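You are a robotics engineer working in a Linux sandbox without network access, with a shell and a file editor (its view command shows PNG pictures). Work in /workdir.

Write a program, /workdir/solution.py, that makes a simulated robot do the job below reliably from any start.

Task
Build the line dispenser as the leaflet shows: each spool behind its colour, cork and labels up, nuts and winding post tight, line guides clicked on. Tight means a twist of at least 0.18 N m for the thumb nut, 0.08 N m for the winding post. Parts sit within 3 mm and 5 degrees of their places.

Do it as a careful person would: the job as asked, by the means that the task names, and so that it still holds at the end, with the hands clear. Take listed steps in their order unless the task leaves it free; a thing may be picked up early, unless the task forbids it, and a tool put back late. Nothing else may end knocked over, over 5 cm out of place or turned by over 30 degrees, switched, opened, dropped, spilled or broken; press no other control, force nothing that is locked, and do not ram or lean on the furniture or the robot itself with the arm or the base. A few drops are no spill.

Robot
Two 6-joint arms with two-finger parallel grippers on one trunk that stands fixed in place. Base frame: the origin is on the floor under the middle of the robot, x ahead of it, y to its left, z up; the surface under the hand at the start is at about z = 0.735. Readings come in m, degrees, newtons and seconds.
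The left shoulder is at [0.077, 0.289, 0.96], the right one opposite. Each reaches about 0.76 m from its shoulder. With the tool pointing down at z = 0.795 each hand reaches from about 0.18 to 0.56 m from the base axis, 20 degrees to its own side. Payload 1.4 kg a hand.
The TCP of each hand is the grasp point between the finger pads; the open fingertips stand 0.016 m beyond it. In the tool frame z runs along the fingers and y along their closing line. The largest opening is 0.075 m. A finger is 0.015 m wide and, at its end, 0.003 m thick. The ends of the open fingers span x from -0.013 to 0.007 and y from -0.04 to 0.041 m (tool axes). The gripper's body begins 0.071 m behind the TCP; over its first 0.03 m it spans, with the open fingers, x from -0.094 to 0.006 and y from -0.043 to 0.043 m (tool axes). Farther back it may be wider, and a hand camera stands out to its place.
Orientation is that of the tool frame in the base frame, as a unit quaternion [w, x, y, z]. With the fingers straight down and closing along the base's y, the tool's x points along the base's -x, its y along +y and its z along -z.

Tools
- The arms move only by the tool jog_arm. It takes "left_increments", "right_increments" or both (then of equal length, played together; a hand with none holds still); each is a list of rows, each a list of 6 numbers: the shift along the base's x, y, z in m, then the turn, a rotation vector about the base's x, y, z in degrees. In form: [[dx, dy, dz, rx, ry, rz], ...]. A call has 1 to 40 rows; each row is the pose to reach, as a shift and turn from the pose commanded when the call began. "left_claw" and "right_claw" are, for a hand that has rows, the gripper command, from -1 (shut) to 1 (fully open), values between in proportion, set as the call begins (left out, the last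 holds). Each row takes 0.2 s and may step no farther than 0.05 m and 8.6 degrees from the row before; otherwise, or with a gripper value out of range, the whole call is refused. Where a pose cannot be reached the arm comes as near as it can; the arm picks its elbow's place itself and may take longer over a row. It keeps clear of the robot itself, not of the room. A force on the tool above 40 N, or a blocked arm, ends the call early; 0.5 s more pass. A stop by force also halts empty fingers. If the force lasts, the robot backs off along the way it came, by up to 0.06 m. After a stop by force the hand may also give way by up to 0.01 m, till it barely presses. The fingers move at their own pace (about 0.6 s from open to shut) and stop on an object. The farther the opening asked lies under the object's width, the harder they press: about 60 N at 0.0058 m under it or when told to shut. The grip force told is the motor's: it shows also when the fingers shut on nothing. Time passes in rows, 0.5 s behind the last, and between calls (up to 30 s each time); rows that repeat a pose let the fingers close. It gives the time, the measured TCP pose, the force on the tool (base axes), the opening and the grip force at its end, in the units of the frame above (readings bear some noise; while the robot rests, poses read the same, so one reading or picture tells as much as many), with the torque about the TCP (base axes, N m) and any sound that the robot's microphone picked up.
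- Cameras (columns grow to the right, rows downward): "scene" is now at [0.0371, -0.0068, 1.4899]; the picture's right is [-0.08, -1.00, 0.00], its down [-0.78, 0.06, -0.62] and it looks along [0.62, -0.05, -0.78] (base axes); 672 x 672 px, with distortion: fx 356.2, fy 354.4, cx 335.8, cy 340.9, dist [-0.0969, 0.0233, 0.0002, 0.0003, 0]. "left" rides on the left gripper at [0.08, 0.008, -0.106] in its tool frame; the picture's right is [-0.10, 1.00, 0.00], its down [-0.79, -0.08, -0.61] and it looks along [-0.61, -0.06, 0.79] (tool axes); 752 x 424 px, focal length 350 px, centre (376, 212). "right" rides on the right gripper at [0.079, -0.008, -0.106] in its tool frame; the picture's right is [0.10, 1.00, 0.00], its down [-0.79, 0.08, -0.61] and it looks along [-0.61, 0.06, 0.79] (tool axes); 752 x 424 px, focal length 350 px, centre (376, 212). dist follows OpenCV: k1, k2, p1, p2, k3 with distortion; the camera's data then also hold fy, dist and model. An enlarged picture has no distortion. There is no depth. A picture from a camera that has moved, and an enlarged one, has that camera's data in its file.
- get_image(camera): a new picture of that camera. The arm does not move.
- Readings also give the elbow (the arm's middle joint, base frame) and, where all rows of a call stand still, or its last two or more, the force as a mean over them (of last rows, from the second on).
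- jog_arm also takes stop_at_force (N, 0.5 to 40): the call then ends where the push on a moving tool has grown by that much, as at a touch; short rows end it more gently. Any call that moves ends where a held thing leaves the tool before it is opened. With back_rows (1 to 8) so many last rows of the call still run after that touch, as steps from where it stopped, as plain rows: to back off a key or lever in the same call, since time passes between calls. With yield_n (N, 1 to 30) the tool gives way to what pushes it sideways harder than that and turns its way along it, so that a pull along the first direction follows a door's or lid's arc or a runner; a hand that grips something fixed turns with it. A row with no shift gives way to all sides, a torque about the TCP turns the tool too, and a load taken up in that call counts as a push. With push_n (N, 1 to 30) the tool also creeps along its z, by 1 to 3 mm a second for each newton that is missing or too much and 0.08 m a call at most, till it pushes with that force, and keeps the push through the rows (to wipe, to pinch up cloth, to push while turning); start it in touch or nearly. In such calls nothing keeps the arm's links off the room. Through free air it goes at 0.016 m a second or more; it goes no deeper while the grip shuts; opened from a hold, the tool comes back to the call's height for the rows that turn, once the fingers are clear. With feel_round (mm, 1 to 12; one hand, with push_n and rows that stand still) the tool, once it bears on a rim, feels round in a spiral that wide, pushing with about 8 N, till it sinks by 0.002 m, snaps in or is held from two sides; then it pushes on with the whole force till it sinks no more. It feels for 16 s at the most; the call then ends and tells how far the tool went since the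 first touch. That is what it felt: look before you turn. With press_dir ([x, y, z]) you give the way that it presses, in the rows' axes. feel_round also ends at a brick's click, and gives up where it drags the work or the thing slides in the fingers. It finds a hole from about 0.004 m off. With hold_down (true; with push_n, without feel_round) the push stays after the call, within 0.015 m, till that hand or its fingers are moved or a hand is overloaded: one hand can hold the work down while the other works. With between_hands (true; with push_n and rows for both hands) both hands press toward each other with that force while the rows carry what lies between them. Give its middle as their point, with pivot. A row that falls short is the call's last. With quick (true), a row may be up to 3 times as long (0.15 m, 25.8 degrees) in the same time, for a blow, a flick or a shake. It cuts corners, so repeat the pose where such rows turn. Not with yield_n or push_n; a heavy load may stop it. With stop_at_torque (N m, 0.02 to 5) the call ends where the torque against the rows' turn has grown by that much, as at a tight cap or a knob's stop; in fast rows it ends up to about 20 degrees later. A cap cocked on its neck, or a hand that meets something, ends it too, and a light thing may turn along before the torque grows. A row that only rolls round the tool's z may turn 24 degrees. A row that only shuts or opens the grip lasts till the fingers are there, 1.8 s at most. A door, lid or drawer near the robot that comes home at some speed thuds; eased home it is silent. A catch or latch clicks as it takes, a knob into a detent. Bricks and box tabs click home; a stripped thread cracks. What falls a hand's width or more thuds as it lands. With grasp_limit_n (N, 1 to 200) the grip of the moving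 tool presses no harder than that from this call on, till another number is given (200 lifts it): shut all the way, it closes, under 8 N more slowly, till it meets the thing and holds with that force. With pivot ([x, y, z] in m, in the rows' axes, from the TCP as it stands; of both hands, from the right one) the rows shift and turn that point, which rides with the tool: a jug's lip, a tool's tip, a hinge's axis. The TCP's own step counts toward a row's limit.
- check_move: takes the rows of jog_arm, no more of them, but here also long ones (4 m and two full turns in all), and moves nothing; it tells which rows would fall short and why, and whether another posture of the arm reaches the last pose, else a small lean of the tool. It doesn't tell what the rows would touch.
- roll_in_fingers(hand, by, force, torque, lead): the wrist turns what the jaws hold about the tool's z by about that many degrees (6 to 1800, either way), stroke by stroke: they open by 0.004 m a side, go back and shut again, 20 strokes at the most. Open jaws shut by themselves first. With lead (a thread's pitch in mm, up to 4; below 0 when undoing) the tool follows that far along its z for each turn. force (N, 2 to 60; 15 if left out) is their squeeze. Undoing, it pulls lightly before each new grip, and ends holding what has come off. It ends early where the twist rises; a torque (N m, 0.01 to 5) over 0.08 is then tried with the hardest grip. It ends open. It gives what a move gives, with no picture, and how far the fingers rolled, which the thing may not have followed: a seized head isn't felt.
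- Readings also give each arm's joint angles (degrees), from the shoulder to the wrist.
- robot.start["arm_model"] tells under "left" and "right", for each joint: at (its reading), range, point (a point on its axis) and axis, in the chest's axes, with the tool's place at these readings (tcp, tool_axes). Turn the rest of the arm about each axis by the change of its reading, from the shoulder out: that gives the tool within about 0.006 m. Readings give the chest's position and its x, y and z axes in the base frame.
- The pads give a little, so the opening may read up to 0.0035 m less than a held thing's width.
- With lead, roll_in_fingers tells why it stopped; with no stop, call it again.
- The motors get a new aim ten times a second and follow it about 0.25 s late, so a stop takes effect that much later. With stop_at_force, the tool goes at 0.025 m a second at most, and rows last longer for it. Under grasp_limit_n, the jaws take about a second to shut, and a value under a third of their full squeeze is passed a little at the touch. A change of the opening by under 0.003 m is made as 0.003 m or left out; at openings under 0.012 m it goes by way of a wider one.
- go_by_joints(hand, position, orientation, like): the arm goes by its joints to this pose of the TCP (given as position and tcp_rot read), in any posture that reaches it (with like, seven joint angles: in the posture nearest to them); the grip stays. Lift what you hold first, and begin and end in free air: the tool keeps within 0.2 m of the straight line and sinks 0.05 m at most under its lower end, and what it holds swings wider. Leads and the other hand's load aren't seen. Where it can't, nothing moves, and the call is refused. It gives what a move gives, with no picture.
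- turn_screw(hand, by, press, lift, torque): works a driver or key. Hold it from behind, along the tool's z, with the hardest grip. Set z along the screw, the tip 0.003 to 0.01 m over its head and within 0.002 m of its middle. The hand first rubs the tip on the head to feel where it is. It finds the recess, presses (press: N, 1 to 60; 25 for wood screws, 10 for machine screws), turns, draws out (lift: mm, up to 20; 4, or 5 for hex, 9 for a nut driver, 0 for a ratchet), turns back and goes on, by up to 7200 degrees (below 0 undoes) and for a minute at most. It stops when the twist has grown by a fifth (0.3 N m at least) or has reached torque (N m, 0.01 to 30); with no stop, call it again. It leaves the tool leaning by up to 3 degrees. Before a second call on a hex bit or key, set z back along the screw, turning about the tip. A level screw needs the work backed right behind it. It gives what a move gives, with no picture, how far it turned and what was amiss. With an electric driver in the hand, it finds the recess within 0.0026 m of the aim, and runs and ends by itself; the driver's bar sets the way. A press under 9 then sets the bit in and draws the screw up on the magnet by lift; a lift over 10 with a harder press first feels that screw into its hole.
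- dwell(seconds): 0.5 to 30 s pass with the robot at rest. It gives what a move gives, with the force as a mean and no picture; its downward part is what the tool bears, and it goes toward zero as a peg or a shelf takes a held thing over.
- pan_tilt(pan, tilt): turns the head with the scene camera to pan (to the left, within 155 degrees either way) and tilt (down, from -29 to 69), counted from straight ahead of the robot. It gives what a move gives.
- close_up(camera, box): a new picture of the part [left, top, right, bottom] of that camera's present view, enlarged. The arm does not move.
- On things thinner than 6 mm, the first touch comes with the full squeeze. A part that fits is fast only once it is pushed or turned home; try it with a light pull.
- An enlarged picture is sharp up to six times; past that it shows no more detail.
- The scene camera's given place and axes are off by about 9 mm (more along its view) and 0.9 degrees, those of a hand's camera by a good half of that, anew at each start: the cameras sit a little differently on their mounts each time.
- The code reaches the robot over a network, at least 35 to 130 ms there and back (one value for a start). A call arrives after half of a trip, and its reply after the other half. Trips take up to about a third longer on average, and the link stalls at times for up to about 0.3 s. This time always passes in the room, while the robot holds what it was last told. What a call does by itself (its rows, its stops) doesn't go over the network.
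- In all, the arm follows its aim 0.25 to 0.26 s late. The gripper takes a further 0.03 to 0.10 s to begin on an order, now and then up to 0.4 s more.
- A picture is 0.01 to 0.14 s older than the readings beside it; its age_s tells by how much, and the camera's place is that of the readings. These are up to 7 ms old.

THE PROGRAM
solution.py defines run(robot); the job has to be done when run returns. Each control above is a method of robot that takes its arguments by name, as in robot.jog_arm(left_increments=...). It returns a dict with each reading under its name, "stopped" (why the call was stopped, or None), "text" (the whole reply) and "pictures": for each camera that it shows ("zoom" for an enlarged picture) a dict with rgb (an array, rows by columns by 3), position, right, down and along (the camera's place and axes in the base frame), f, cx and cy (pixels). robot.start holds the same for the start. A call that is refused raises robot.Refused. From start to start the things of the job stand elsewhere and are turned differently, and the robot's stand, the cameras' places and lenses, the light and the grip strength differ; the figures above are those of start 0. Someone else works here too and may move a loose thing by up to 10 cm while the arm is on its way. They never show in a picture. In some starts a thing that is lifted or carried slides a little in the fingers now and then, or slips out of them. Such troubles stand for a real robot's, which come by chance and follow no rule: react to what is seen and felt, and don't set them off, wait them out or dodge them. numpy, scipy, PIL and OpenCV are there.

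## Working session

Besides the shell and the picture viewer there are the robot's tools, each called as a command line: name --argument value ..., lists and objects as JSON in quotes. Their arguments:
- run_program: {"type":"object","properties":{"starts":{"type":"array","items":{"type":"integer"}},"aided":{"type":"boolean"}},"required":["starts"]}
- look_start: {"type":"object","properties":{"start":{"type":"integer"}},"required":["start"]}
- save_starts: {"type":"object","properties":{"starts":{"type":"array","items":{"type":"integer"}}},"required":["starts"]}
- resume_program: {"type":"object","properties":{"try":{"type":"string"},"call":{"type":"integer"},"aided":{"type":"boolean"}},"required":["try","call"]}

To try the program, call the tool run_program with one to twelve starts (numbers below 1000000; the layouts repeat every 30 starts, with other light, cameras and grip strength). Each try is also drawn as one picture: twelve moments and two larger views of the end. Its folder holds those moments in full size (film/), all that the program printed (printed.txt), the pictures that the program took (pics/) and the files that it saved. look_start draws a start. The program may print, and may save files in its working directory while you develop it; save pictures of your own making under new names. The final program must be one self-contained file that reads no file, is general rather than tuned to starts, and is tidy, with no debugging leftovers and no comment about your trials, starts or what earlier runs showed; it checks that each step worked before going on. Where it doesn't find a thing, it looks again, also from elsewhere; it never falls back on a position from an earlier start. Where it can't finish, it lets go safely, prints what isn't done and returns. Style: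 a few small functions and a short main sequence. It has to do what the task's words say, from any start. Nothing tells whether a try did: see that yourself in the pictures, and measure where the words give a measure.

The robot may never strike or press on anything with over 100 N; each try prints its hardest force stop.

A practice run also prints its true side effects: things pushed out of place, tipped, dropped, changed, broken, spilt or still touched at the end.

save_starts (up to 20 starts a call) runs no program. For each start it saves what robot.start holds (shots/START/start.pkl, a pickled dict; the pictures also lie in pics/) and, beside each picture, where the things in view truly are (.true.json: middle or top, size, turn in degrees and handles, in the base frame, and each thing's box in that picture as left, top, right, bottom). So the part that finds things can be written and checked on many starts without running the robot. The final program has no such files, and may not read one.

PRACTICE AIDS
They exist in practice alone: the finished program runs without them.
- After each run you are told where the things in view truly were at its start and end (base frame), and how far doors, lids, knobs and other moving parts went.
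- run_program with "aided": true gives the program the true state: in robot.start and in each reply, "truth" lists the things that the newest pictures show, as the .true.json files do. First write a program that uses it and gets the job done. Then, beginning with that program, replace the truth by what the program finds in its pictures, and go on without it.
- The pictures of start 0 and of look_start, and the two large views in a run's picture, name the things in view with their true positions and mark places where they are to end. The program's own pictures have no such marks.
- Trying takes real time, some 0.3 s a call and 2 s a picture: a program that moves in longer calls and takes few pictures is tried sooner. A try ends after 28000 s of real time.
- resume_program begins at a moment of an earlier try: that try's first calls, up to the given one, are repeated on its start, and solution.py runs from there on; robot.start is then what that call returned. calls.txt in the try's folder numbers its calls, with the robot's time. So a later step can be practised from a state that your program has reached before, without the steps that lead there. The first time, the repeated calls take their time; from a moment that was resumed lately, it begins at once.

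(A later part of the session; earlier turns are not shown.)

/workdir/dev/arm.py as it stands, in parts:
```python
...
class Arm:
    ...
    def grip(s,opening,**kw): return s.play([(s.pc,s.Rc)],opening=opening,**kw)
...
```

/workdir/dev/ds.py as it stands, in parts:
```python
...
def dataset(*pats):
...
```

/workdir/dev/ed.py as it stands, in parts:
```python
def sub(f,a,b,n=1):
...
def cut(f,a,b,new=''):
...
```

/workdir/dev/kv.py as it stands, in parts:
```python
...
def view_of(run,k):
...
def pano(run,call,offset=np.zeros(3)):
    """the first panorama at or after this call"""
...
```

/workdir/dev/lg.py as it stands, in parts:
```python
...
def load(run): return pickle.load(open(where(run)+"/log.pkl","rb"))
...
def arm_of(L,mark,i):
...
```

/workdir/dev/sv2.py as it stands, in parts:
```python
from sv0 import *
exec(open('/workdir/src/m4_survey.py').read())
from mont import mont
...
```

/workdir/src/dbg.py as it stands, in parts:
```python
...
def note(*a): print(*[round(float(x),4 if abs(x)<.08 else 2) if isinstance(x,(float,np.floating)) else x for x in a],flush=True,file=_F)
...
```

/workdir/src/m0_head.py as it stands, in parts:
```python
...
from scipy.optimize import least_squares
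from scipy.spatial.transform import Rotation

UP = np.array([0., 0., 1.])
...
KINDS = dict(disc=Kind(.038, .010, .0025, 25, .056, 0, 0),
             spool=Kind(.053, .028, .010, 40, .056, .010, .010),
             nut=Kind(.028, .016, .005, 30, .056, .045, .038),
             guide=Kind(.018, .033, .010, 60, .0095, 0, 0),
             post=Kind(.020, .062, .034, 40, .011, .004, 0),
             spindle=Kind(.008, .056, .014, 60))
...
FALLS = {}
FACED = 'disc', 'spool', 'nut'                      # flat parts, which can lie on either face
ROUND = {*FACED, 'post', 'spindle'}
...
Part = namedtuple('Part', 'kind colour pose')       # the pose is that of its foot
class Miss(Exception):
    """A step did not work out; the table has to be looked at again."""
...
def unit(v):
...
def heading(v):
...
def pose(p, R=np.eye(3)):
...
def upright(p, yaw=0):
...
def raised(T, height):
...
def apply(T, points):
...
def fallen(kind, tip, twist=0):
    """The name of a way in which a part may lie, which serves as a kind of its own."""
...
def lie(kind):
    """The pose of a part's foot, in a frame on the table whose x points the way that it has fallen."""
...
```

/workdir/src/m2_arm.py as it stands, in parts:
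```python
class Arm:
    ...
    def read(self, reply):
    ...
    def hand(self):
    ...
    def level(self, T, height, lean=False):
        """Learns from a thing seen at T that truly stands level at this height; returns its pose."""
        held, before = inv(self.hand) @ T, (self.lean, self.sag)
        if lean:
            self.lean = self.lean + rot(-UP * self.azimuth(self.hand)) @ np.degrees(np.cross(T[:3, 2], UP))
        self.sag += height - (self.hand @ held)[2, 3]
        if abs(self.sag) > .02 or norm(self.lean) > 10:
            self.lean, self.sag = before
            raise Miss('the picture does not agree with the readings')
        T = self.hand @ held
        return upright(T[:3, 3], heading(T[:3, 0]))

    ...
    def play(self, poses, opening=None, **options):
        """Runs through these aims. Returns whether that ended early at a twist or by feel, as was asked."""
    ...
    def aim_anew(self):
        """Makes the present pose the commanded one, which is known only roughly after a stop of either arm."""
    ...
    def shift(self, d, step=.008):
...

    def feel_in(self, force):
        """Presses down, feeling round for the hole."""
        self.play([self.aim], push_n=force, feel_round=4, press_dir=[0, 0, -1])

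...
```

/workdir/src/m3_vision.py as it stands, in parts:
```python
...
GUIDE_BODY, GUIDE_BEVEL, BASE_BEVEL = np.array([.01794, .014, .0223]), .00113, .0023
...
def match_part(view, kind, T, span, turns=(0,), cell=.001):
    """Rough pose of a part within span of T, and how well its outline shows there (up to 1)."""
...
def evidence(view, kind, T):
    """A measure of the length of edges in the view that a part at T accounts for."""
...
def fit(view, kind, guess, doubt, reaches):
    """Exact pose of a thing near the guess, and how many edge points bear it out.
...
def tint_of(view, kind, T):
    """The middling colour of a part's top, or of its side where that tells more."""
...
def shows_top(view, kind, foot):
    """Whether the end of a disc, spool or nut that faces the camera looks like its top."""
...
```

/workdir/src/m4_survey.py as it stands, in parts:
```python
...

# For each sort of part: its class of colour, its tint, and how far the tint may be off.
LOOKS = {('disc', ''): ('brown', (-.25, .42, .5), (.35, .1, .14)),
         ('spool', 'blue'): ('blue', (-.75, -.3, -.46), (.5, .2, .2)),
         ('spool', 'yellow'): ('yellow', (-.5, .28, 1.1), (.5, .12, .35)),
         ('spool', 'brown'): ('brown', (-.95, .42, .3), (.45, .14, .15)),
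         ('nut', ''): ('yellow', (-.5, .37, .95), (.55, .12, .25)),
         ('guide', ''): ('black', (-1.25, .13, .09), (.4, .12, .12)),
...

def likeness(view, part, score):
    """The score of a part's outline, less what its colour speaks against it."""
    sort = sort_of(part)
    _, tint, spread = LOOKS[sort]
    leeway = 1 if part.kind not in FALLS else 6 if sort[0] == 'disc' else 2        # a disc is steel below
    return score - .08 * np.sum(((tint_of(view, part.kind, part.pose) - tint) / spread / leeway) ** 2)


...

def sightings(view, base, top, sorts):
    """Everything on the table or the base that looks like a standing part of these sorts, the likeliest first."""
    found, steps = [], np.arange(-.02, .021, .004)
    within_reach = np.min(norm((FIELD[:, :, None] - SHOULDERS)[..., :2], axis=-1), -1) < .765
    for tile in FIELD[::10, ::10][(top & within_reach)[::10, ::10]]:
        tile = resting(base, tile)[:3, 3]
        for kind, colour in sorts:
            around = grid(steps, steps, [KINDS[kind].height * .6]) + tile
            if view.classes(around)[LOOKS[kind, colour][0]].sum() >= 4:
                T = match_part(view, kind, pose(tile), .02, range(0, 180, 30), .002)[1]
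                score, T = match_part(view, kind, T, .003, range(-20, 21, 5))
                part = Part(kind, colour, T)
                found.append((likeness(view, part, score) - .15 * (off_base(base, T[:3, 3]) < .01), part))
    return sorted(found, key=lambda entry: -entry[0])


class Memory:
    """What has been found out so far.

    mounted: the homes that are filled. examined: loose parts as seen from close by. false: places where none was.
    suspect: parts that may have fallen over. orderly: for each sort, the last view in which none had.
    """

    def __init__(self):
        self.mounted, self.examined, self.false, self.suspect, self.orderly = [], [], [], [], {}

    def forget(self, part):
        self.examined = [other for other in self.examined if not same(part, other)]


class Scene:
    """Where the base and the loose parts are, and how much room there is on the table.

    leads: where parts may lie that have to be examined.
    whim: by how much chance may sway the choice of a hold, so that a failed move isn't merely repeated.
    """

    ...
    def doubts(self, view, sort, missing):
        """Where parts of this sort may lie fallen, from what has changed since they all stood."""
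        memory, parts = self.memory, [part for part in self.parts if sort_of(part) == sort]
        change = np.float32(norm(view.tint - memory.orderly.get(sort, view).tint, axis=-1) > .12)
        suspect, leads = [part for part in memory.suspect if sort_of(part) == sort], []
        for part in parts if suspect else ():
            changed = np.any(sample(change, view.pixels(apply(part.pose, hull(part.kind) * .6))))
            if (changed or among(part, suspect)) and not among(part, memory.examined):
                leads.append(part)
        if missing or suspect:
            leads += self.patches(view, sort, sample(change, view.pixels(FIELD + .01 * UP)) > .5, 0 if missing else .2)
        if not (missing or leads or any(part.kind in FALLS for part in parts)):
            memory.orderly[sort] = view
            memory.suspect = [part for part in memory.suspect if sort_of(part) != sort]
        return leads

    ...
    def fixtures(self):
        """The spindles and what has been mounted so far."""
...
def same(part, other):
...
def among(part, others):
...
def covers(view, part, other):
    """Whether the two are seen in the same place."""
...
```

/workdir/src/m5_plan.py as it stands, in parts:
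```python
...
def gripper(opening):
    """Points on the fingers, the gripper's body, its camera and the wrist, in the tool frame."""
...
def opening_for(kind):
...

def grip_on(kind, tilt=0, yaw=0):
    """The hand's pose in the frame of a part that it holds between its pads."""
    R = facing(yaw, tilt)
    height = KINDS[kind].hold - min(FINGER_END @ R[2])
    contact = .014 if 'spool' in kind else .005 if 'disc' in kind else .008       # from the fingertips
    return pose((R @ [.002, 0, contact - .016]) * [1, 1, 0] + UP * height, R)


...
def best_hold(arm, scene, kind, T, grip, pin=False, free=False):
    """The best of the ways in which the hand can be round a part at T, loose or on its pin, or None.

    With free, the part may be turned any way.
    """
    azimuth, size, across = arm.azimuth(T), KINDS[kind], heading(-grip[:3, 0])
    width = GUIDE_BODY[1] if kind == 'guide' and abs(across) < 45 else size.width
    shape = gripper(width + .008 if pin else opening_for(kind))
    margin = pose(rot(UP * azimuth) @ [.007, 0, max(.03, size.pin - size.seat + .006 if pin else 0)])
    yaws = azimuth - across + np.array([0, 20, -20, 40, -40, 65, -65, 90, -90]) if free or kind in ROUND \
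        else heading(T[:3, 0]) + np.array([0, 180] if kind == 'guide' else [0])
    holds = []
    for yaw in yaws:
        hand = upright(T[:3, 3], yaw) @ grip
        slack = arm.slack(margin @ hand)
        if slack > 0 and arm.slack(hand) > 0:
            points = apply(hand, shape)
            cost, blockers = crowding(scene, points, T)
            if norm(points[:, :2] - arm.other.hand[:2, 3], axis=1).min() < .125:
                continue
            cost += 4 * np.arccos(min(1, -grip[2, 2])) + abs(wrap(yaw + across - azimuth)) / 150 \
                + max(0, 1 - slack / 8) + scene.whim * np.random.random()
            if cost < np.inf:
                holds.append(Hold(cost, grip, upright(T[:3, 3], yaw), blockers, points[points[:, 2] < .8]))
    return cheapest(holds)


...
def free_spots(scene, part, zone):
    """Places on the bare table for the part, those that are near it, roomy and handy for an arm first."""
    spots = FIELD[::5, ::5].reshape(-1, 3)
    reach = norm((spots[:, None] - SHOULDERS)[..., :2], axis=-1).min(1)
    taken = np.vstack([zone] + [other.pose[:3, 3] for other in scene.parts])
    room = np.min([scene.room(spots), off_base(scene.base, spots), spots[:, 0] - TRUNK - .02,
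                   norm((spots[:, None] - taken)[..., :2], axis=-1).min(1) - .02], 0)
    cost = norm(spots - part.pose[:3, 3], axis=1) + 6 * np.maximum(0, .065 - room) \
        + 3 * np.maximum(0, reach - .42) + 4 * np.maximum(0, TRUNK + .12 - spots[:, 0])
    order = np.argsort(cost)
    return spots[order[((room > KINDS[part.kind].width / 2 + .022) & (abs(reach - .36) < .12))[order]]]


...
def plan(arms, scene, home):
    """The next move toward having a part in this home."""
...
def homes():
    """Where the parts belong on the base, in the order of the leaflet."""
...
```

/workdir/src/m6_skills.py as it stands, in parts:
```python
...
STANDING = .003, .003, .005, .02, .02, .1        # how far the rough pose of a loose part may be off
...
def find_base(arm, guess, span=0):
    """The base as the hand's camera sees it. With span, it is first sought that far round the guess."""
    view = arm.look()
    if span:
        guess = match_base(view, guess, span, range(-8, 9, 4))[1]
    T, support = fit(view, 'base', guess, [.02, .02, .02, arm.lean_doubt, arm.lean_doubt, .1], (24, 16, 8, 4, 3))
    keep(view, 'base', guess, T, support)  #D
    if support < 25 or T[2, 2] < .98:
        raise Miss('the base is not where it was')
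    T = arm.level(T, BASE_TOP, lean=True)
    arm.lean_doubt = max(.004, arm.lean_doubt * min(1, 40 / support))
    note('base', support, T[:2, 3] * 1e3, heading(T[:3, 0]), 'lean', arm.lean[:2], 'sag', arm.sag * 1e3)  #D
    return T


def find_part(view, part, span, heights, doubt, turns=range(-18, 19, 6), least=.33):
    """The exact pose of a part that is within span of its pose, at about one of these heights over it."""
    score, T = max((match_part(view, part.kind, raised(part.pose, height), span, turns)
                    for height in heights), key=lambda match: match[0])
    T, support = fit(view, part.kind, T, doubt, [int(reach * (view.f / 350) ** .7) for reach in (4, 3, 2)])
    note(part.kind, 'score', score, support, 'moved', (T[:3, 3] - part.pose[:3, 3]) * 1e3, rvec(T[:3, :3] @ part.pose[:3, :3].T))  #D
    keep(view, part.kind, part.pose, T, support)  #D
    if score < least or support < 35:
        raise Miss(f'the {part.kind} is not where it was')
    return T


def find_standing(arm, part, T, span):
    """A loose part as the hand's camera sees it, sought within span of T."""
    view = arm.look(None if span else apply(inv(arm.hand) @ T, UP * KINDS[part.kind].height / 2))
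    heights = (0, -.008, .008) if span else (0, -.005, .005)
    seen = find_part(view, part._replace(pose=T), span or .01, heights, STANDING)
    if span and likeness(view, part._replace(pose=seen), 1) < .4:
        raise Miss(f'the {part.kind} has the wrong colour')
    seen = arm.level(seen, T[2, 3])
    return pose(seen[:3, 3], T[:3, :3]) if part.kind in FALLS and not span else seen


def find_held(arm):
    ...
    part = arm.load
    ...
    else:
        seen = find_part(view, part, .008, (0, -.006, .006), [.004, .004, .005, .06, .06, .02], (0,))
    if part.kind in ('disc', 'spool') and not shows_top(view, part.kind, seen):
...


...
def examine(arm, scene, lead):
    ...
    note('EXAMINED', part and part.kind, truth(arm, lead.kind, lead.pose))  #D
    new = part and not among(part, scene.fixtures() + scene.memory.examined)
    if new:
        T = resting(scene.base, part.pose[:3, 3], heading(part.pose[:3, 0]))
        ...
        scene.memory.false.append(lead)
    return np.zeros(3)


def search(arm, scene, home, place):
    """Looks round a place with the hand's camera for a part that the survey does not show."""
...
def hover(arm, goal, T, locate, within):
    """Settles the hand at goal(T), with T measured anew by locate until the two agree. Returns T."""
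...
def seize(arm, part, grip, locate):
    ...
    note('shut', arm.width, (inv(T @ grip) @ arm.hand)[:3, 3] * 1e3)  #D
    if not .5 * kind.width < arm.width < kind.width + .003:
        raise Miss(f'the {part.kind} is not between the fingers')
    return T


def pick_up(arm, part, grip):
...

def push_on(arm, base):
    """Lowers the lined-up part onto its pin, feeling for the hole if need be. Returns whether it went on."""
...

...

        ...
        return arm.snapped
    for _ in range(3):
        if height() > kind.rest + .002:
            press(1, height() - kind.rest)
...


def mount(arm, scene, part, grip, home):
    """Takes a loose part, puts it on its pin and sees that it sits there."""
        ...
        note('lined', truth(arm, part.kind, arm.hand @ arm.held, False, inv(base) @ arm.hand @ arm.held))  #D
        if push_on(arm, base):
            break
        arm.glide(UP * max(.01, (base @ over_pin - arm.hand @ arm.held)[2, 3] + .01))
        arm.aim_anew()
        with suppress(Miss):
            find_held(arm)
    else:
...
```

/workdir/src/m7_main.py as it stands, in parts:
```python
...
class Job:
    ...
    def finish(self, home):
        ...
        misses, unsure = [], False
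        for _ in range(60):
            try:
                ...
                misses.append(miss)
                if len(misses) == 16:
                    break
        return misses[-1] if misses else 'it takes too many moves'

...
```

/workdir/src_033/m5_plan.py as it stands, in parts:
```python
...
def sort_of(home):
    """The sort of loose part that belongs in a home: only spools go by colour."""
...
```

```bash
cd /workdir; cp -r src src_039; cd src; cat ../dev/ed.py; cat > /tmp/e1.py <<'EOF'
exec(open('/workdir/dev/ed.py').read())
f='m2_arm.py'
sub(f,"if abs(self.sag) > .02 or","if abs(self.sag) > .035 or")
sub(f,'''    def feel_in(self, force):
        """Presses down, feeling round for the hole."""
        self.play([self.aim], push_n=force, feel_round=4, press_dir=[0, 0, -1])''','''    def feel_in(self, force, spiral):
        """Presses down, feeling round for the hole in a spiral of so many mm."""
        self.play([self.aim], push_n=force, feel_round=spiral, press_dir=[0, 0, -1])''')

f='m4_survey.py'
cut(f,"def likeness(","def sightings(",'''def likeness(view, part, score, lenient=False):
    """The score of a part's outline, less what its colour speaks against it."""
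    sort, lies = sort_of(part), part.kind in FALLS
    _, tint, spread = LOOKS[sort]
    leeway = 1 + 5 * lies if sort[0] == 'disc' else 1 + (lies or lenient)          # a disc is steel below
    return score - .08 * np.sum(((tint_of(view, part.kind, part.pose) - tint) / spread / leeway) ** 2)


def how_it_lies(wide, close, sort, place):
    """The part of this sort that two views show near a place, whichever way it lies; or None."""
    rough, found = [], []
    for kind in [sort[0]] + [name for name, fall in FALLS.items() if fall.kind == sort[0]]:
        for sector in (0,) if kind in ROUND else range(0, 360, 96):
            T = match_part(wide, kind, place, .028, range(sector, sector + 96, 12), .002)[1]
            T = match_part(wide, kind, T, .002, (-4, 0, 4))[1]
            rough.append((evidence(wide, kind, T), kind, T))
    for _, kind, T in sorted(rough, key=lambda entry: -entry[0])[:28]:
        T = match_part(close, kind, T, .003, range(-6, 7, 3), .0006)[1]
        T = fit(close, kind, T, [.003, .003, .005, .1, .1, .1], (8, 5, 3))[0]
        foot, part = T @ lie(kind), Part(kind, sort[1], T)
        weight = max(0, evidence(close, kind, T)) * likeness(close, part, 1, lenient=True) * (1 - norm(T[:2, 2]) / 4)
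        faced = unit(apply(inv(foot), close.eye))[2]
        if sort[0] in FACED and shows_top(close, sort[0], foot) != (faced > 0):
            weight *= 1 - abs(faced) * (.2 if sort[0] == 'nut' else .55)
        found.append((weight * (1 if kind in FALLS else 1.15), part))
    weight, part = max(found, key=lambda entry: entry[0])
    score = likeness(close, part, match_part(close, part.kind, part.pose, 0)[0], lenient=True)
    note('LIES', part.kind, score, weight, heading(part.pose[:3, 0]))  #D
    foot = part.pose @ lie(part.kind)
    if abs(foot[2, 2]) > .975:
        part = Part(fallen(sort[0], 180 * (foot[2, 2] < 0)), sort[1], upright(foot[:3, 3], heading(foot[:3, 0])))
    return part if score > .45 and weight > 8 else None


''')
sub(f,"orderly: for each sort, the last view in which none had.","orderly: for each sort, the survey's colours when none had.")
sub(f,'''        self.examined = [other for other in self.examined if not same(part, other)]
''','''        self.examined = [other for other in self.examined if not same(part, other)]

    def trust(self, sort):
        self.suspect = [part for part in self.suspect if sort_of(part) != sort]

    def reconsider(self):
        """Has everything examined anew, in case a wrong finding is what stands in the way."""
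        self.suspect, self.examined, self.false = self.suspect + self.examined, [], []
''')
sub(f,"memory.orderly.get(sort, view).tint,","memory.orderly.get(sort, view.tint),")
sub(f,'''            memory.orderly[sort] = view
            memory.suspect = [part for part in memory.suspect if sort_of(part) != sort]
''','''            memory.orderly[sort] = view.tint
            memory.trust(sort)
''')

f='m5_plan.py'
sub(f,'''def grip_on(kind''','''def girth(kind, grip):
    """How wide a part is between the pads."""
    return GUIDE_BODY[1] if kind == 'guide' and abs(grip[1, 1]) > .7 else KINDS[kind].width


def grip_on(kind''')
sub(f,'''    width = GUIDE_BODY[1] if kind == 'guide' and abs(across) < 45 else size.width
    shape = gripper(width + .008 if pin else opening_for(kind))''','''    shape = gripper(girth(kind, grip) + .008 if pin else opening_for(kind))''')

f='m6_skills.py'
sub(f,'''may be off


def fingertip''','''may be off
HEIGHTS = np.arange(-.006, .007, .003)           # how much higher than expected it is sought in an enlarged view


def fingertip''')
sub(f,"[.02, .02, .02, arm.lean_doubt","[.02, .02, .003, arm.lean_doubt")
cut(f,"    score, T = max((match_part(view, part.kind, raised(","    note(part.kind, 'score'",'''    matches = sorted((match_part(view, part.kind, raised(part.pose, height), span, turns) for height in heights),
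                     key=lambda match: -match[0])
    reaches = [int(reach * (view.f / 350) ** .7) for reach in (4, 3, 2)]
    T, support = max((fit(view, part.kind, T, doubt, reaches) for _, T in matches[:3]),
                     key=lambda fitted: match_part(view, part.kind, fitted[0], 0)[0])
    score = matches[0][0]  #D
''')
sub(f,"    if score < least or support < 35:","    if matches[0][0] < least or support < 35:")
sub(f,'''    heights = (0, -.008, .008) if span else (0, -.005, .005)
    seen = find_part(view, part._replace(pose=T), span or .01, heights, STANDING)
    if span and likeness(view, part._replace(pose=seen), 1) < .4:''','''    seen = find_part(view, part._replace(pose=T), span or .01, (0, -.008, .008) if span else HEIGHTS, STANDING)
    if span and likeness(view, part._replace(pose=seen), 1, lenient=part.kind != 'spool') < .4:''')
sub(f,"find_part(view, part, .008, (0, -.006, .006), [","find_part(view, part, .008, HEIGHTS, [")
sub(f,'''    new = part and not among(part, scene.fixtures() + scene.memory.examined)
''','''    mounted = [other for other in scene.fixtures() if sort_of(other) == sort_of(lead)]
    new = part and not among(part, mounted + scene.memory.examined) \\
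        and not any(covers(close, part, other) for other in mounted)
''')
sub(f,'''            return np.zeros(3)
    raise Miss(f'no {home.kind} is to be seen')''','''            return np.zeros(3)
    scene.memory.false.clear()              # where a close look fails, the survey may be right after all
    scene.memory.trust(sort)
    raise Miss(f'no {home.kind} is to be seen')''')
sub(f,'''    if not .5 * kind.width < arm.width < kind.width + .003:
        raise Miss(f'the {part.kind} is not between the fingers')
''','''    if not .5 * kind.width < arm.width < kind.width + .003:
        raise Miss(f'the {part.kind} is not between the fingers')
    if part.kind == 'guide' and abs(arm.width - girth(part.kind, grip)) > .0025:
        raise Miss('the guide stands crosswise')
''')
cut(f,"def push_on(","def mount(",'''def push_on(arm, base, spiral):
    """Lowers the lined-up part onto its pin, feeling for the hole if need be. Returns whether it went on."""
    def height():
        return (inv(base) @ arm.hand @ arm.held)[2, 3]

    def press(force, farther=0):
        arm.press(raised(start, arm.hand[2, 3] - start[2, 3] - farther), force)
        note('  press', force, 'h', height() * 1e3, 'xy', (arm.hand - start)[:2, 3] * 1e3)  #D

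    def goes_home(forces):
        if height() > kind.pin - .004 and not arm.snapped:
            return False
        for force in forces:
            if clicks and not arm.snapped:
                press(force)
            elif not clicks and height() > kind.rest + .002:
                press(1, height() - kind.rest)
        return arm.snapped if clicks else height() < kind.rest + .02

    start, kind, clicks = arm.hand, KINDS[arm.load.kind], arm.load.kind == 'guide'
    t0 = arm.reply['time']  #D
    arm.shift(UP * (kind.pin - .003 - height()), .003)
    press(3)
    if goes_home((8, 12, 16)):
        return True
    arm.feel_in(18 if clicks else 4, spiral)
    note('  felt h', height() * 1e3, (arm.hand - start)[:3, 3] * 1e3, round(arm.reply['time'] - t0), arm.snapped)  #D
    start = arm.hand
    return goes_home((16, 20, 24))


''')
sub(f,"    for _ in range(3):\n        base = hover(","    for spiral in (4, 6, 8):\n        base = hover(")
sub(f,"if push_on(arm, base):","if push_on(arm, base, spiral):")

f='m7_main.py'
sub(f,'''        try:
            arm.aim_anew()
''','''        arm.sag = np.clip(arm.sag, -.008, .008)         # more than this holds only for a stretched arm
        try:
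            arm.aim_anew()
''')
sub(f,"for _ in range(60):","for _ in range(90):")
sub(f,'''                if len(misses) == 16:
                    break
''','''                if len(misses) == 20:
                    break
                if len(misses) % 3 == 0:
                    self.memory.reconsider()
''')
EOF
python /tmp/e1.py; python mk.py dev
```

```text
def sub(f,a,b,n=1):
    s=open(f).read(); assert s.count(a)>=1,(f,a); open(f,'w').write(s.replace(a,b) if n==0 else s.replace(a,b,n))
def cut(f,a,b,new=''):
    s=open(f).read(); i=s.index(a); j=s.index(b,i) if b else len(s); open(f,'w').write(s[:i]+new+s[j:])
1836 lines
```

```bash
cd /workdir/dev; grep -n -B14 -A26 "heard: pop" ../runs/039_start316/notes.txt | cut -c1-170
```

```text
587-guide score 0.63 99 moved [ 0.17 -0.18 -0.54] [ 0.   -0.02 -0.01]
588-held [ 2.67 -0.25 27.05] w 0.0173 T [0.422, 0.208, 0.82] tilt 1
589-base 165 [388.85 282.98] -48.44 lean [-0.31 -2.67] sag 2.85
590-  off [1.62 0.7  0.63] [-0.1  -0.17  0.24]
591-base 163 [388.75 283.36] -48.43 lean [-0.22 -2.71] sag 2.74
592-  off [ 0.03 -0.57 -0.75] [ 0.19 -0.   -0.09]
593-lined T-est [-0.92 -2.97  2.74] tilt 2 yaw 0.0
594-  press 3 h 5.23 xy [-0.11  0.7 ]
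595-  press 8 h 4.04 xy [0.2 1.3]
596-  press 12 h 3.65 xy [-0.   1.2]
597-  press 16 h 3.35 xy [-0.4  1.2]
598-  press 20 h 2.95 xy [-0.6  1.3]
599-  press 24 h 0.51 xy [-2.62  1.3 ]
600-  !! 1062 heard: snap
601:  !! 1063 heard: pop
602-guide score 0.32 67 moved [ 0.06  0.01 -0.12] [ 0.01 -0.02  0.01]
603-held [ 2.65 -0.28 27.18] w 0.0173 T [0.416, 0.214, 0.771] tilt 2
604-base 167 [388.07 282.83] -48.76 lean [-0.29 -2.72] sag 2.53
605-  off [ 2.25  0.29 -0.45] [-0.16 -0.02  0.54]
606-base 174 [388.18 282.92] -48.79 lean [-0.23 -2.72] sag 2.72
607-  off [-1.53  0.03 -0.01] [0.05 0.41 0.15]
608-base 168 [388.01 283.03] -48.78 lean [-0.28 -2.7 ] sag 2.74
609-  off [ 0.92 -0.29  0.45] [-0.15  0.02 -0.28]
610-lined T-est [-0.97 -2.52  3.56] tilt 1 yaw 0.0
611-  press 3 h 4.55 xy [-0.2  0.3]
612-  press 8 h -2.25 xy [0.21 1.3 ]
613-  press 12 h -2.75 xy [-0.19  1.2 ]
614-  !! 1075 heard: snap
615-  press 16 h -4.17 xy [-0.5  1.2]
616-base 187 [388.64 282.36] -48.89 lean [-0.34 -2.72] sag 2.01
617-guide score 0.76 117 moved [ 0.49  0.42 -1.42] [ 0.05 -0.13 -0.07]
618-sits [ 0.    0.65 -1.42] T-est [ 0.52 -0.57  0.92] tilt 0 yaw 0.0
619----- mark 1082
620-SCENE -0.55 [396. 282.] -48.0 1 of 1 offset [ 7.95 -1.42  0.  ] t=2177.7 call=1085 pics=242
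621-MOVE shift_part right post  [ 505. -384.] 54 tilt 0 to [ 340. -140.]
622-post score 0.51 100 moved [-3.16 -2.39  3.59] [-0.64  0.72  0.5 ]
623-post score 0.42 104 moved [ 2.01  4.17 -5.8 ] [ 1.01 -0.38 -0.16]
624-  off [-1.89 -3.95  6.49] [ 0.02 -0.08  0.12]
625-post score 0.51 97 moved [-0.25 -0.69  2.44] [ 0.87 -0.61  0.01]
626-  off [ 0.76  0.23 -1.48] [-0.06 -0.4  -0.15]
627-  creep [ 0.76  0.23 41.52]
```

```bash
cd /workdir/src; cat > /tmp/e2.py <<'EOF'
exec(open('/workdir/dev/ed.py').read())
f='m6_skills.py'
cut(f,"        for force in forces:\n            if clicks and","    start, kind, clicks",'''        if clicks:
            for force in forces:
                if not arm.snapped:
                    press(force)
            return arm.snapped
        for _ in range(3):
            if height() > kind.rest + .002:
                press(1, height() - kind.rest)
        return height() < kind.rest + .02

''')
EOF
python /tmp/e2.py; python mk.py dev; cd ../dev; cat > mem.py <<'EOF'
import resource,time
def rss(s): print(s,resource.getrusage(0).ru_maxrss//1024,'MB',round(time.process_time(),1),'s')
exec(open('/workdir/dev/ds.py').read()); rss('import')
run='039_start300'; L=load(run); rss('log')
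v,tr=pano(run,1); rss('pano'); print(v.rgb.shape)
m=Memory(); sc=Scene(v,[sort_of(h) for h in homes()],m,0); rss('scene'); print(len(sc.parts))
arms=[arm_of(L,sorted(L['marks'])[2],i) for i in (0,1)]; arms[0].other,arms[1].other=arms[::-1]
mv=plan(arms,sc,homes()[0]); rss('plan')
run,a,b,sort,t=dataset('039_start302')[0]
print(how_it_lies(view_of(run,a),view_of(run,b),sort,pose(a['T'][:3,3]))[0]); rss('lies')
k=[k for k in load(run)['kept'] if k['kind']=='guide' or k['kind']=='spool'][0]
find_part(view_of(run,k),Part('guide','',k['guess']),.035,(0,-.008,.008),STANDING,least=0); rss('find')
EOF
python mem.py; free -m
```

```text
1839 lines
import 102 MB 0.7 s
log 121 MB 0.7 s
pano 164 MB 0.9 s
(672, 1244, 3)
scene 217 MB 6.3 s
12
plan 282 MB 7.4 s
spool
lies 282 MB 16.8 s
find 282 MB 18.1 s
               total        used        free      shared  buff/cache   available
Mem:            3984         361        3185          13         693        3623
Swap:              0           0           0
```

```bash
cd /workdir/src; cat > /tmp/e3.py <<'EOF'
exec(open('/workdir/dev/ed.py').read())
sub('m5_plan.py',"norm((spots[:, None] - taken)[..., :2], axis=-1).min(1) - .02], 0)","KDTree(taken[:, :2]).query(spots[:, :2])[0] - .02], 0)")
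sub('m0_head.py',"from scipy.spatial.transform","from scipy.spatial import KDTree\nfrom scipy.spatial.transform")
EOF
python /tmp/e3.py; python mk.py dev; cd ../dev; python mem.py; cat pla.sh
```

```text
1840 lines
import 102 MB 0.6 s
log 121 MB 0.7 s
pano 164 MB 0.8 s
(672, 1244, 3)
scene 216 MB 7.7 s
12
plan 216 MB 8.3 s
spool
lies 216 MB 17.1 s
find 242 MB 18.3 s
(LEAN=$1 python pl.py $(seq 0 14) > /tmp/p1.txt &  LEAN=$1 python pl.py $(seq 15 29) > /tmp/p2.txt; wait); cat /tmp/p1.txt /tmp/p2.txt | grep "MISS\|LOOP" | sed -E 's/ [lr][DSNGP](0|5)\b//g' | cut -c1-330; cat /tmp/p1.txt /tmp/p2.txt | sed -E 's/ .*\|//' | tr '\n' ';'
```

run_program --starts '[318,320,322,325,326,327,358,329,334,336,343]' --aided true

```text
start 318: the program ran to its end; ended at 1848 s after 1025 calls; force stops 0; side effects: none; picture: runs/040_start318/film.png
truly, at the start (base frame, m): dispenser base middle [0.489, -0.177, 0.769], turned 173.0 degrees; brake disc middle [0.383, -0.016, 0.74], turned 81.0 degrees; suture spool middle [0.572, 0.052, 0.749], turned -89.0 degrees; brake disc middle [0.488, 0.291, 0.74], turned 144.0 degrees; suture spool middle [0.68, 0.183, 0.749], turned -120.0 degrees; brake disc middle [0.718, -0.016, 0.74], turned 105.0 degrees; suture spool middle [0.563, 0.148, 0.749], turned -88.0 degrees; thumb nut middle [0.542, -0.392, 0.747], turned -2.0 degrees; line guide middle [0.452, -0.389, 0.755], turned -84.0 degrees; thumb nut middle [0.54, -0.461, 0.747], turned -2.0 degrees; line guide middle [0.451, -0.441, 0.755], turned -104.0 degrees; thumb nut middle [0.538, -0.531, 0.747], turned -2.0 degrees; line guide middle [0.449, -0.493, 0.755], turned -87.0 degrees; winding post middle [0.453, -0.544, 0.77], turned -2.0 degrees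; fittings tray middle [0.49, -0.465, 0.74], turned -92.0 degrees
truly, at the end (base frame, m): dispenser base middle [0.354, -0.049, 0.769], turned 126.0 degrees; suture spool middle [0.385, -0.14, 0.771], turned -115.0 degrees; suture spool middle [0.338, -0.075, 0.771], turned -146.0 degrees; suture spool middle [0.291, -0.01, 0.771], turned -130.0 degrees; thumb nut middle [0.385, -0.14, 0.793], turned -48.0 degrees; line guide middle [0.427, -0.109, 0.763], turned -54.0 degrees; thumb nut middle [0.338, -0.075, 0.793], turned -54.0 degrees; line guide middle [0.38, -0.044, 0.763], turned -54.0 degrees; thumb nut middle [0.291, -0.011, 0.793], turned 58.0 degrees; line guide middle [0.333, 0.02, 0.763], turned -54.0 degrees; winding post middle [0.312, 0.069, 0.778], turned 89.0 degrees; fittings tray middle [0.49, -0.465, 0.74], turned -92.0 degrees
The line dispenser is built.

start 320: the program ran to its end; ended at 2176 s after 1209 calls; force stops 0; side effects: none; picture: runs/040_start320/film.png
truly, at the start (base frame, m): dispenser base middle [0.653, 0.091, 0.769], turned -82.0 degrees; brake disc middle [0.795, 0.249, 0.74], turned 159.0 degrees; suture spool middle [0.596, 0.355, 0.749], turned -103.0 degrees; brake disc middle [0.464, 0.013, 0.74], turned 59.0 degrees; suture spool middle [0.692, 0.329, 0.749], turned -92.0 degrees; brake disc middle [0.383, 0.196, 0.74], turned -100.0 degrees; suture spool middle [0.502, 0.3, 0.749], turned -50.0 degrees; thumb nut middle [0.625, -0.218, 0.747], turned -35.0 degrees; line guide middle [0.551, -0.166, 0.755], turned -117.0 degrees; thumb nut middle [0.585, -0.275, 0.747], turned -35.0 degrees; line guide middle [0.521, -0.209, 0.755], turned -137.0 degrees; thumb nut middle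 [0.545, -0.333, 0.747], turned -35.0 degrees; line guide middle [0.492, -0.252, 0.755], turned -120.0 degrees; winding post middle [0.466, -0.296, 0.77], turned -35.0 degrees; fittings tray middle [0.541, -0.251, 0.74], turned -125.0 degrees
truly, at the end (base frame, m): dispenser base middle [0.37, -0.002, 0.769], turned -75.0 degrees; brake disc middle [0.415, -0.06, 0.752], turned -172.0 degrees; suture spool middle [0.374, 0.094, 0.771], turned -166.0 degrees; suture spool middle [0.394, 0.017, 0.771], turned -154.0 degrees; suture spool middle [0.414, -0.06, 0.771], turned 171.0 degrees; thumb nut middle [0.415, -0.06, 0.793], turned -23.0 degrees; line guide middle [0.364, -0.074, 0.763], turned -75.0 degrees; thumb nut middle [0.394, 0.017, 0.793], turned 12.0 degrees; line guide middle [0.323, 0.081, 0.763], turned -75.0 degrees; thumb nut middle [0.373, 0.094, 0.793], turned 58.0 degrees; line guide middle [0.344, 0.003, 0.763], turned -75.0 degrees; winding post middle [0.366, -0.127, 0.778], turned -2.0 degrees
The line dispenser is built.

start 322: the program ran to its end; ended at 1752 s after 978 calls; force stops 0; side effects: none; picture: runs/040_start322/film.png
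truly, at the start (base frame, m): dispenser base middle [0.386, 0.122, 0.769], turned 25.0 degrees; brake disc middle [0.425, 0.339, 0.74], turned -98.0 degrees; suture spool middle [0.595, 0.456, 0.749], turned -134.0 degrees; brake disc middle [0.549, 0.317, 0.74], turned 121.0 degrees; brake disc middle [0.629, 0.293, 0.74], turned -59.0 degrees; suture spool middle [0.495, 0.436, 0.749], turned -79.0 degrees; thumb nut middle [0.501, -0.082, 0.747], turned 27.0 degrees; line guide middle [0.421, -0.123, 0.755], turned -55.0 degrees; thumb nut middle [0.533, -0.144, 0.747], turned 27.0 degrees; line guide middle [0.445, -0.169, 0.755], turned -75.0 degrees; thumb nut middle [0.565, -0.206, 0.747], turned 27.0 degrees; line guide middle [0.468, -0.215, 0.755], turned -58.0 degrees; winding post middle [0.496, -0.258, 0.77], turned 27.0 degrees; fittings tray middle [0.491, -0.171, 0.74], turned -63.0 degrees
truly, at the end (base frame, m): dispenser base middle [0.367, 0.034, 0.769], turned 55.0 degrees; suture spool middle [0.291, -0.025, 0.771], turned -162.0 degrees; suture spool middle [0.336, 0.04, 0.771], turned -112.0 degrees; suture spool middle [0.382, 0.106, 0.771], turned -125.0 degrees; thumb nut middle [0.291, -0.025, 0.793], turned -61.0 degrees; line guide middle [0.333, -0.055, 0.763], turned -126.0 degrees; thumb nut middle [0.337, 0.04, 0.793], turned -50.0 degrees; line guide middle [0.379, 0.01, 0.763], turned -125.0 degrees; thumb nut middle [0.383, 0.106, 0.793], turned 49.0 degrees; line guide middle [0.425, 0.076, 0.763], turned -125.0 degrees; winding post middle [0.465, 0.112, 0.778], turned 96.0 degrees; fittings tray middle [0.491, -0.171, 0.74], turned -63.0 degrees; tissue box middle [0.257, -0.835, 0.886], turned 176.0 degrees
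The line dispenser is built.

start 325: the program ran to its end; ended at 2026 s after 1142 calls; force stops 0; side effects: none; picture: runs/040_start325/film.png
truly, at the start (base frame, m): dispenser base middle [0.492, 0.137, 0.769], turned -9.0 degrees; brake disc middle [0.384, 0.289, 0.74], turned 130.0 degrees; suture spool middle [0.556, 0.284, 0.749], turned -122.0 degrees; suture spool middle [0.728, 0.263, 0.749], turned -87.0 degrees; brake disc middle [0.407, 0.002, 0.74], turned -141.0 degrees; suture spool middle [0.514, 0.396, 0.749], turned -59.0 degrees; thumb nut middle [0.57, -0.174, 0.747], turned 20.0 degrees; line guide middle [0.485, -0.206, 0.755], turned -62.0 degrees; thumb nut middle [0.594, -0.24, 0.747], turned 20.0 degrees; line guide middle [0.503, -0.255, 0.755], turned -82.0 degrees; thumb nut middle [0.618, -0.306, 0.747], turned 20.0 degrees; line guide middle [0.521, -0.303, 0.755], turned -65.0 degrees; winding post middle [0.544, -0.349, 0.77], turned 20.0 degrees; fittings tray middle [0.549, -0.262, 0.74], turned -70.0 degrees
truly, at the end (base frame, m): dispenser base middle [0.341, -0.016, 0.769], turned -65.0 degrees; suture spool middle [0.328, 0.079, 0.771], turned -160.0 degrees; suture spool middle [0.362, 0.007, 0.771], turned -124.0 degrees; brake disc middle [0.362, 0.007, 0.752], turned -144.0 degrees; suture spool middle [0.395, -0.065, 0.771], turned 65.0 degrees; thumb nut middle [0.328, 0.079, 0.793], turned 47.0 degrees; line guide middle [0.281, 0.058, 0.763], turned -65.0 degrees; thumb nut middle [0.362, 0.007, 0.793], turned 39.0 degrees; line guide middle [0.314, -0.015, 0.763], turned -65.0 degrees; thumb nut middle [0.395, -0.066, 0.793], turned 36.0 degrees; line guide middle [0.348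, -0.088, 0.763], turned -65.0 degrees; winding post middle [0.359, -0.14, 0.778], turned -8.0 degrees; tissue box middle [0.207, -0.935, 0.886], turned 176.0 degrees
The line dispenser is built.

start 326: the program ran to its end; ended at 1840 s after 1034 calls; force stops 0; side effects: none; picture: runs/040_start326/film.png
truly, at the start (base frame, m): dispenser base middle [0.487, 0.056, 0.769], turned -24.0 degrees; brake disc middle [0.42, 0.271, 0.74], turned 45.0 degrees; suture spool middle [0.588, 0.4, 0.749], turned -123.0 degrees; brake disc middle [0.685, 0.179, 0.74], turned -130.0 degrees; suture spool middle [0.731, 0.294, 0.749], turned -88.0 degrees; brake disc middle [0.706, 0.042, 0.74], turned 60.0 degrees; suture spool middle [0.406, 0.384, 0.749], turned -63.0 degrees; thumb nut middle [0.611, -0.212, 0.747], turned -20.0 degrees; line guide middle [0.526, -0.182, 0.755], turned -102.0 degrees; thumb nut middle [0.587, -0.278, 0.747], turned -20.0 degrees; line guide middle [0.508, -0.231, 0.755], turned -122.0 degrees; thumb nut middle [0.564, -0.344, 0.747], turned -20.0 degrees; line guide middle [0.491, -0.28, 0.755], turned -105.0 degrees; winding post middle [0.479, -0.33, 0.77], turned -20.0 degrees; fittings tray middle [0.538, -0.266, 0.74], turned -110.0 degrees
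truly, at the end (base frame, m): dispenser base middle [0.355, -0.015, 0.769], turned -75.0 degrees; suture spool middle [0.36, 0.08, 0.771], turned 176.0 degrees; brake disc middle [0.38, 0.004, 0.752], turned 163.0 degrees; suture spool middle [0.38, 0.004, 0.771], turned -143.0 degrees; suture spool middle [0.4, -0.074, 0.771], turned 135.0 degrees; thumb nut middle [0.4, -0.074, 0.793], turned -27.0 degrees; line guide middle [0.309, 0.067, 0.763], turned -75.0 degrees; thumb nut middle [0.379, 0.003, 0.793], turned -101.0 degrees; line guide middle [0.329, -0.01, 0.763], turned -75.0 degrees; thumb nut middle [0.359, 0.081, 0.793], turned -121.0 degrees; line guide middle [0.35, -0.087, 0.763], turned -75.0 degrees; winding post middle [0.351, -0.141, 0.778], turned 13.0 degrees
The line dispenser is built.

start 327: the program ran to its end; ended at 2665 s after 1447 calls; force stops 0; side effects: none; picture: runs/040_start327/film.png
truly, at the start (base frame, m): dispenser base middle [0.511, 0.057, 0.769], turned 1.0 degrees; brake disc middle [0.295, 0.376, 0.74], turned 46.0 degrees; brake disc middle [0.605, 0.223, 0.74], turned -37.0 degrees; brake disc middle [0.437, 0.223, 0.74], turned 121.0 degrees; suture spool middle [0.425, 0.375, 0.749], turned -31.0 degrees; thumb nut middle [0.59, -0.129, 0.747], turned -4.0 degrees; line guide middle [0.5, -0.122, 0.755], turned -86.0 degrees; thumb nut middle [0.585, -0.199, 0.747], turned -4.0 degrees; line guide middle [0.496, -0.174, 0.755], turned -106.0 degrees; thumb nut middle [0.58, -0.268, 0.747], turned -4.0 degrees; line guide middle [0.493, -0.226, 0.755], turned -89.0 degrees; winding post middle [0.494, -0.277, 0.77], turned -4.0 degrees; fittings tray middle [0.535, -0.2, 0.74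], turned -94.0 degrees
truly, at the end (base frame, m): dispenser base middle [0.359, 0.087, 0.769], turned 57.0 degrees; suture spool middle [0.285, 0.026, 0.771], turned 28.0 degrees; suture spool middle [0.328, 0.093, 0.771], turned 175.0 degrees; suture spool middle [0.372, 0.16, 0.771], turned -46.0 degrees; thumb nut middle [0.372, 0.16, 0.793], turned 20.0 degrees; line guide middle [0.329, -0.003, 0.763], turned -123.0 degrees; thumb nut middle [0.329, 0.093, 0.793], turned -94.0 degrees; line guide middle [0.372, 0.064, 0.763], turned -123.0 degrees; thumb nut middle [0.285, 0.025, 0.793], turned -54.0 degrees; line guide middle [0.416, 0.132, 0.763], turned -123.0 degrees; winding post middle [0.454, 0.169, 0.778], turned 64.0 degrees; fittings tray middle [0.534, -0.2, 0.74], turned -94.0 degrees; tissue box middle [0.257, -0.835, 0.886], turned 176.0 degrees
The line dispenser is built.

start 358: the program ran to its end; ended at 2192 s after 1209 calls; force stops 0; side effects: none; picture: runs/040_start358/film.png
truly, at the start (base frame, m): dispenser base middle [0.569, 0.096, 0.769], turned -103.0 degrees; brake disc middle [0.448, 0.428, 0.74], turned -136.0 degrees; suture spool middle [0.44, 0.309, 0.749], turned -121.0 degrees; brake disc middle [0.349, 0.059, 0.74], turned 115.0 degrees; suture spool middle [0.594, 0.475, 0.749], turned -88.0 degrees; brake disc middle [0.461, 0.498, 0.74], turned 55.0 degrees; suture spool middle [0.334, 0.308, 0.749], turned -40.0 degrees; thumb nut middle [0.505, -0.13, 0.747], turned 18.0 degrees; line guide middle [0.419, -0.157, 0.755], turned -64.0 degrees; thumb nut middle [0.526, -0.196, 0.747], turned 18.0 degrees; line guide middle [0.435, -0.207, 0.755], turned -84.0 degrees; thumb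 nut middle [0.548, -0.263, 0.747], turned 18.0 degrees; line guide middle [0.451, -0.256, 0.755], turned -67.0 degrees; winding post middle [0.472, -0.303, 0.77], turned 18.0 degrees; fittings tray middle [0.48, -0.217, 0.74], turned -72.0 degrees
truly, at the end (base frame, m): dispenser base middle [0.364, 0.1, 0.769], turned -101.0 degrees; suture spool middle [0.409, 0.186, 0.771], turned -142.0 degrees; suture spool middle [0.394, 0.107, 0.771], turned -141.0 degrees; suture spool middle [0.379, 0.028, 0.771], turned -85.0 degrees; thumb nut middle [0.409, 0.185, 0.793], turned 52.0 degrees; line guide middle [0.358, 0.195, 0.763], turned -100.0 degrees; thumb nut middle [0.379, 0.028, 0.793], turned -41.0 degrees; line guide middle [0.343, 0.116, 0.763], turned 79.0 degrees; thumb nut middle [0.394, 0.107, 0.793], turned 3.0 degrees; line guide middle [0.328, 0.038, 0.763], turned -101.0 degrees; winding post middle [0.307, -0.011, 0.778], turned 76.0 degrees; fittings tray middle [0.48, -0.217, 0.74], turned -72.0 degrees
The line dispenser is built.

start 329: the program ran to its end; ended at 2137 s after 1176 calls; force stops 0; side effects: none; picture: runs/040_start329/film.png
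truly, at the start (base frame, m): dispenser base middle [0.601, -0.072, 0.769], turned -92.0 degrees; brake disc middle [0.473, -0.075, 0.74], turned 176.0 degrees; suture spool middle [0.463, 0.149, 0.749], turned -101.0 degrees; brake disc middle [0.413, 0.063, 0.74], turned 45.0 degrees; suture spool middle [0.608, 0.244, 0.749], turned -78.0 degrees; brake disc middle [0.486, 0.053, 0.74], turned -158.0 degrees; suture spool middle [0.518, 0.296, 0.749], turned -46.0 degrees; thumb nut middle [0.461, -0.206, 0.747], turned -1.0 degrees; line guide middle [0.371, -0.204, 0.755], turned -83.0 degrees; thumb nut middle [0.46, -0.276, 0.747], turned -1.0 degrees; line guide middle [0.37, -0.256, 0.755], turned -103.0 degrees; thumb nut middle [0.459, -0.346, 0.747], turned -1.0 degrees; line guide middle [0.37, -0.308, 0.755], turned -86.0 degrees; winding post middle [0.374, -0.359, 0.77], turned -1.0 degrees; fittings tray middle [0.41, -0.28, 0.74], turned -91.0 degrees
truly, at the end (base frame, m): dispenser base middle [0.388, 0.035, 0.769], turned -93.0 degrees; suture spool middle [0.422, 0.125, 0.771], turned -108.0 degrees; suture spool middle [0.417, 0.045, 0.771], turned -131.0 degrees; suture spool middle [0.412, -0.035, 0.771], turned 177.0 degrees; thumb nut middle [0.417, 0.045, 0.793], turned 16.0 degrees; line guide middle [0.37, 0.128, 0.763], turned -94.0 degrees; thumb nut middle [0.422, 0.125, 0.793], turned -47.0 degrees; line guide middle [0.365, 0.048, 0.763], turned -94.0 degrees; thumb nut middle [0.413, -0.035, 0.793], turned -12.0 degrees; line guide middle [0.361, -0.032, 0.763], turned -93.0 degrees; winding post middle [0.346, -0.083, 0.778], turned 55.0 degrees; fittings tray middle [0.413, -0.288, 0.74], turned -90.0 degrees
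The line dispenser is built.

start 334: the program ran to its end; ended at 1862 s after 1020 calls; force stops 0; side effects: none; picture: runs/040_start334/film.png
truly, at the start (base frame, m): dispenser base middle [0.419, -0.213, 0.769], turned 168.0 degrees; brake disc middle [0.575, -0.007, 0.74], turned 76.0 degrees; suture spool middle [0.441, 0.031, 0.749], turned -108.0 degrees; brake disc middle [0.662, -0.21, 0.74], turned 61.0 degrees; suture spool middle [0.545, 0.103, 0.749], turned -102.0 degrees; brake disc middle [0.611, 0.223, 0.74], turned -91.0 degrees; suture spool middle [0.43, 0.124, 0.749], turned -51.0 degrees; thumb nut middle [0.478, -0.375, 0.747], turned 5.0 degrees; line guide middle [0.389, -0.383, 0.755], turned -77.0 degrees; thumb nut middle [0.485, -0.444, 0.747], turned 5.0 degrees; line guide middle [0.394, -0.435, 0.755], turned -97.0 degrees; thumb nut middle [0.491, -0.514, 0.747], turned 5.0 degrees; line guide middle [0.398, -0.486, 0.755], turned -80.0 degrees; winding post middle [0.408, -0.537, 0.77], turned 5.0 degrees; fittings tray middle [0.436, -0.454, 0.74], turned -85.0 degrees
truly, at the end (base frame, m): dispenser base middle [0.383, -0.14, 0.769], turned 142.0 degrees; suture spool middle [0.438, -0.218, 0.771], turned -43.0 degrees; suture spool middle [0.375, -0.169, 0.771], turned -159.0 degrees; suture spool middle [0.312, -0.12, 0.771], turned -179.0 degrees; thumb nut middle [0.439, -0.218, 0.793], turned 13.0 degrees; line guide middle [0.47, -0.177, 0.763], turned -38.0 degrees; thumb nut middle [0.375, -0.169, 0.793], turned 32.0 degrees; line guide middle [0.407, -0.128, 0.763], turned -38.0 degrees; thumb nut middle [0.312, -0.12, 0.793], turned -2.0 degrees; line guide middle [0.344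, -0.079, 0.763], turned -39.0 degrees; winding post middle [0.31, -0.038, 0.778], turned 99.0 degrees; fittings tray middle [0.435, -0.454, 0.74], turned -85.0 degrees
The line dispenser is built.

start 336: the program ran to its end; ended at 1973 s after 1074 calls; force stops 0; side effects: none; picture: runs/040_start336/film.png
truly, at the start (base frame, m): dispenser base middle [0.324, -0.022, 0.769], turned -15.0 degrees; brake disc middle [0.589, 0.014, 0.74], turned 147.0 degrees; suture spool middle [0.4, 0.219, 0.749], turned -126.0 degrees; brake disc middle [0.721, 0.393, 0.74], turned 161.0 degrees; suture spool middle [0.593, 0.226, 0.749], turned -124.0 degrees; brake disc middle [0.575, 0.326, 0.74], turned -15.0 degrees; suture spool middle [0.5, 0.285, 0.749], turned -31.0 degrees; thumb nut middle [0.496, -0.279, 0.747], turned -30.0 degrees; line guide middle [0.418, -0.234, 0.755], turned -112.0 degrees; thumb nut middle [0.461, -0.34, 0.747], turned -30.0 degrees; line guide middle [0.392, -0.279, 0.755], turned -132.0 degrees; thumb nut middle [0.426, -0.4, 0.747], turned -30.0 degrees; line guide middle [0.366, -0.324, 0.755], turned -115.0 degrees; winding post middle [0.345, -0.37, 0.77], turned -30.0 degrees; fittings tray middle [0.415, -0.319, 0.74], turned -120.0 degrees
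truly, at the end (base frame, m): dispenser base middle [0.343, -0.015, 0.769], turned -66.0 degrees; suture spool middle [0.33, 0.081, 0.771], turned -152.0 degrees; suture spool middle [0.363, 0.008, 0.771], turned -163.0 degrees; suture spool middle [0.396, -0.065, 0.771], turned -27.0 degrees; thumb nut middle [0.33, 0.08, 0.793], turned 97.0 degrees; line guide middle [0.283, 0.059, 0.763], turned -65.0 degrees; thumb nut middle [0.363, 0.007, 0.793], turned 70.0 degrees; line guide middle [0.316, -0.014, 0.763], turned -65.0 degrees; thumb nut middle [0.396, -0.066, 0.793], turned 3.0 degrees; line guide middle [0.349, -0.087, 0.763], turned -65.0 degrees; winding post middle [0.359, -0.139, 0.778], turned 20.0 degrees; fittings tray middle [0.415, -0.319, 0.74], turned -120.0 degrees
The line dispenser is built.

start 343: the program ran to its end; ended at 1993 s after 1070 calls; force stops 1, the hardest at 40 N; side effects: none; picture: runs/040_start343/film.png
truly, at the start (base frame, m): dispenser base middle [0.394, -0.179, 0.769], turned -174.0 degrees; brake disc middle [0.629, -0.106, 0.74], turned -113.0 degrees; suture spool middle [0.546, 0.152, 0.749], turned -110.0 degrees; brake disc middle [0.625, 0.192, 0.74], turned -111.0 degrees; suture spool middle [0.658, 0.032, 0.749], turned -99.0 degrees; brake disc middle [0.611, -0.264, 0.74], turned -104.0 degrees; suture spool middle [0.417, 0.019, 0.749], turned -32.0 degrees; thumb nut middle [0.57, -0.495, 0.747], turned -34.0 degrees; line guide middle [0.495, -0.445, 0.755], turned -116.0 degrees; thumb nut middle [0.531, -0.554, 0.747], turned -34.0 degrees; line guide middle [0.466, -0.489, 0.755], turned -136.0 degrees; thumb nut middle [0.492, -0.612, 0.747], turned -34.0 degrees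; line guide middle [0.437, -0.532, 0.755], turned -119.0 degrees; winding post middle [0.413, -0.577, 0.77], turned -34.0 degrees; fittings tray middle [0.486, -0.53, 0.74], turned -124.0 degrees
truly, at the end (base frame, m): dispenser base middle [0.357, 0.008, 0.769], turned 126.0 degrees; suture spool middle [0.389, -0.083, 0.771], turned -30.0 degrees; suture spool middle [0.341, -0.018, 0.771], turned -37.0 degrees; suture spool middle [0.294, 0.047, 0.771], turned -31.0 degrees; thumb nut middle [0.295, 0.046, 0.793], turned 28.0 degrees; line guide middle [0.431, -0.052, 0.763], turned -54.0 degrees; thumb nut middle [0.389, -0.083, 0.793], turned 11.0 degrees; line guide middle [0.384, 0.012, 0.763], turned -53.0 degrees; thumb nut middle [0.342, -0.018, 0.793], turned 53.0 degrees; line guide middle [0.337, 0.077, 0.763], turned -54.0 degrees; winding post middle [0.316, 0.126, 0.778], turned 162.0 degrees; fittings tray middle [0.486, -0.53, 0.74], turned -124.0 degrees
The line dispenser is built.
```

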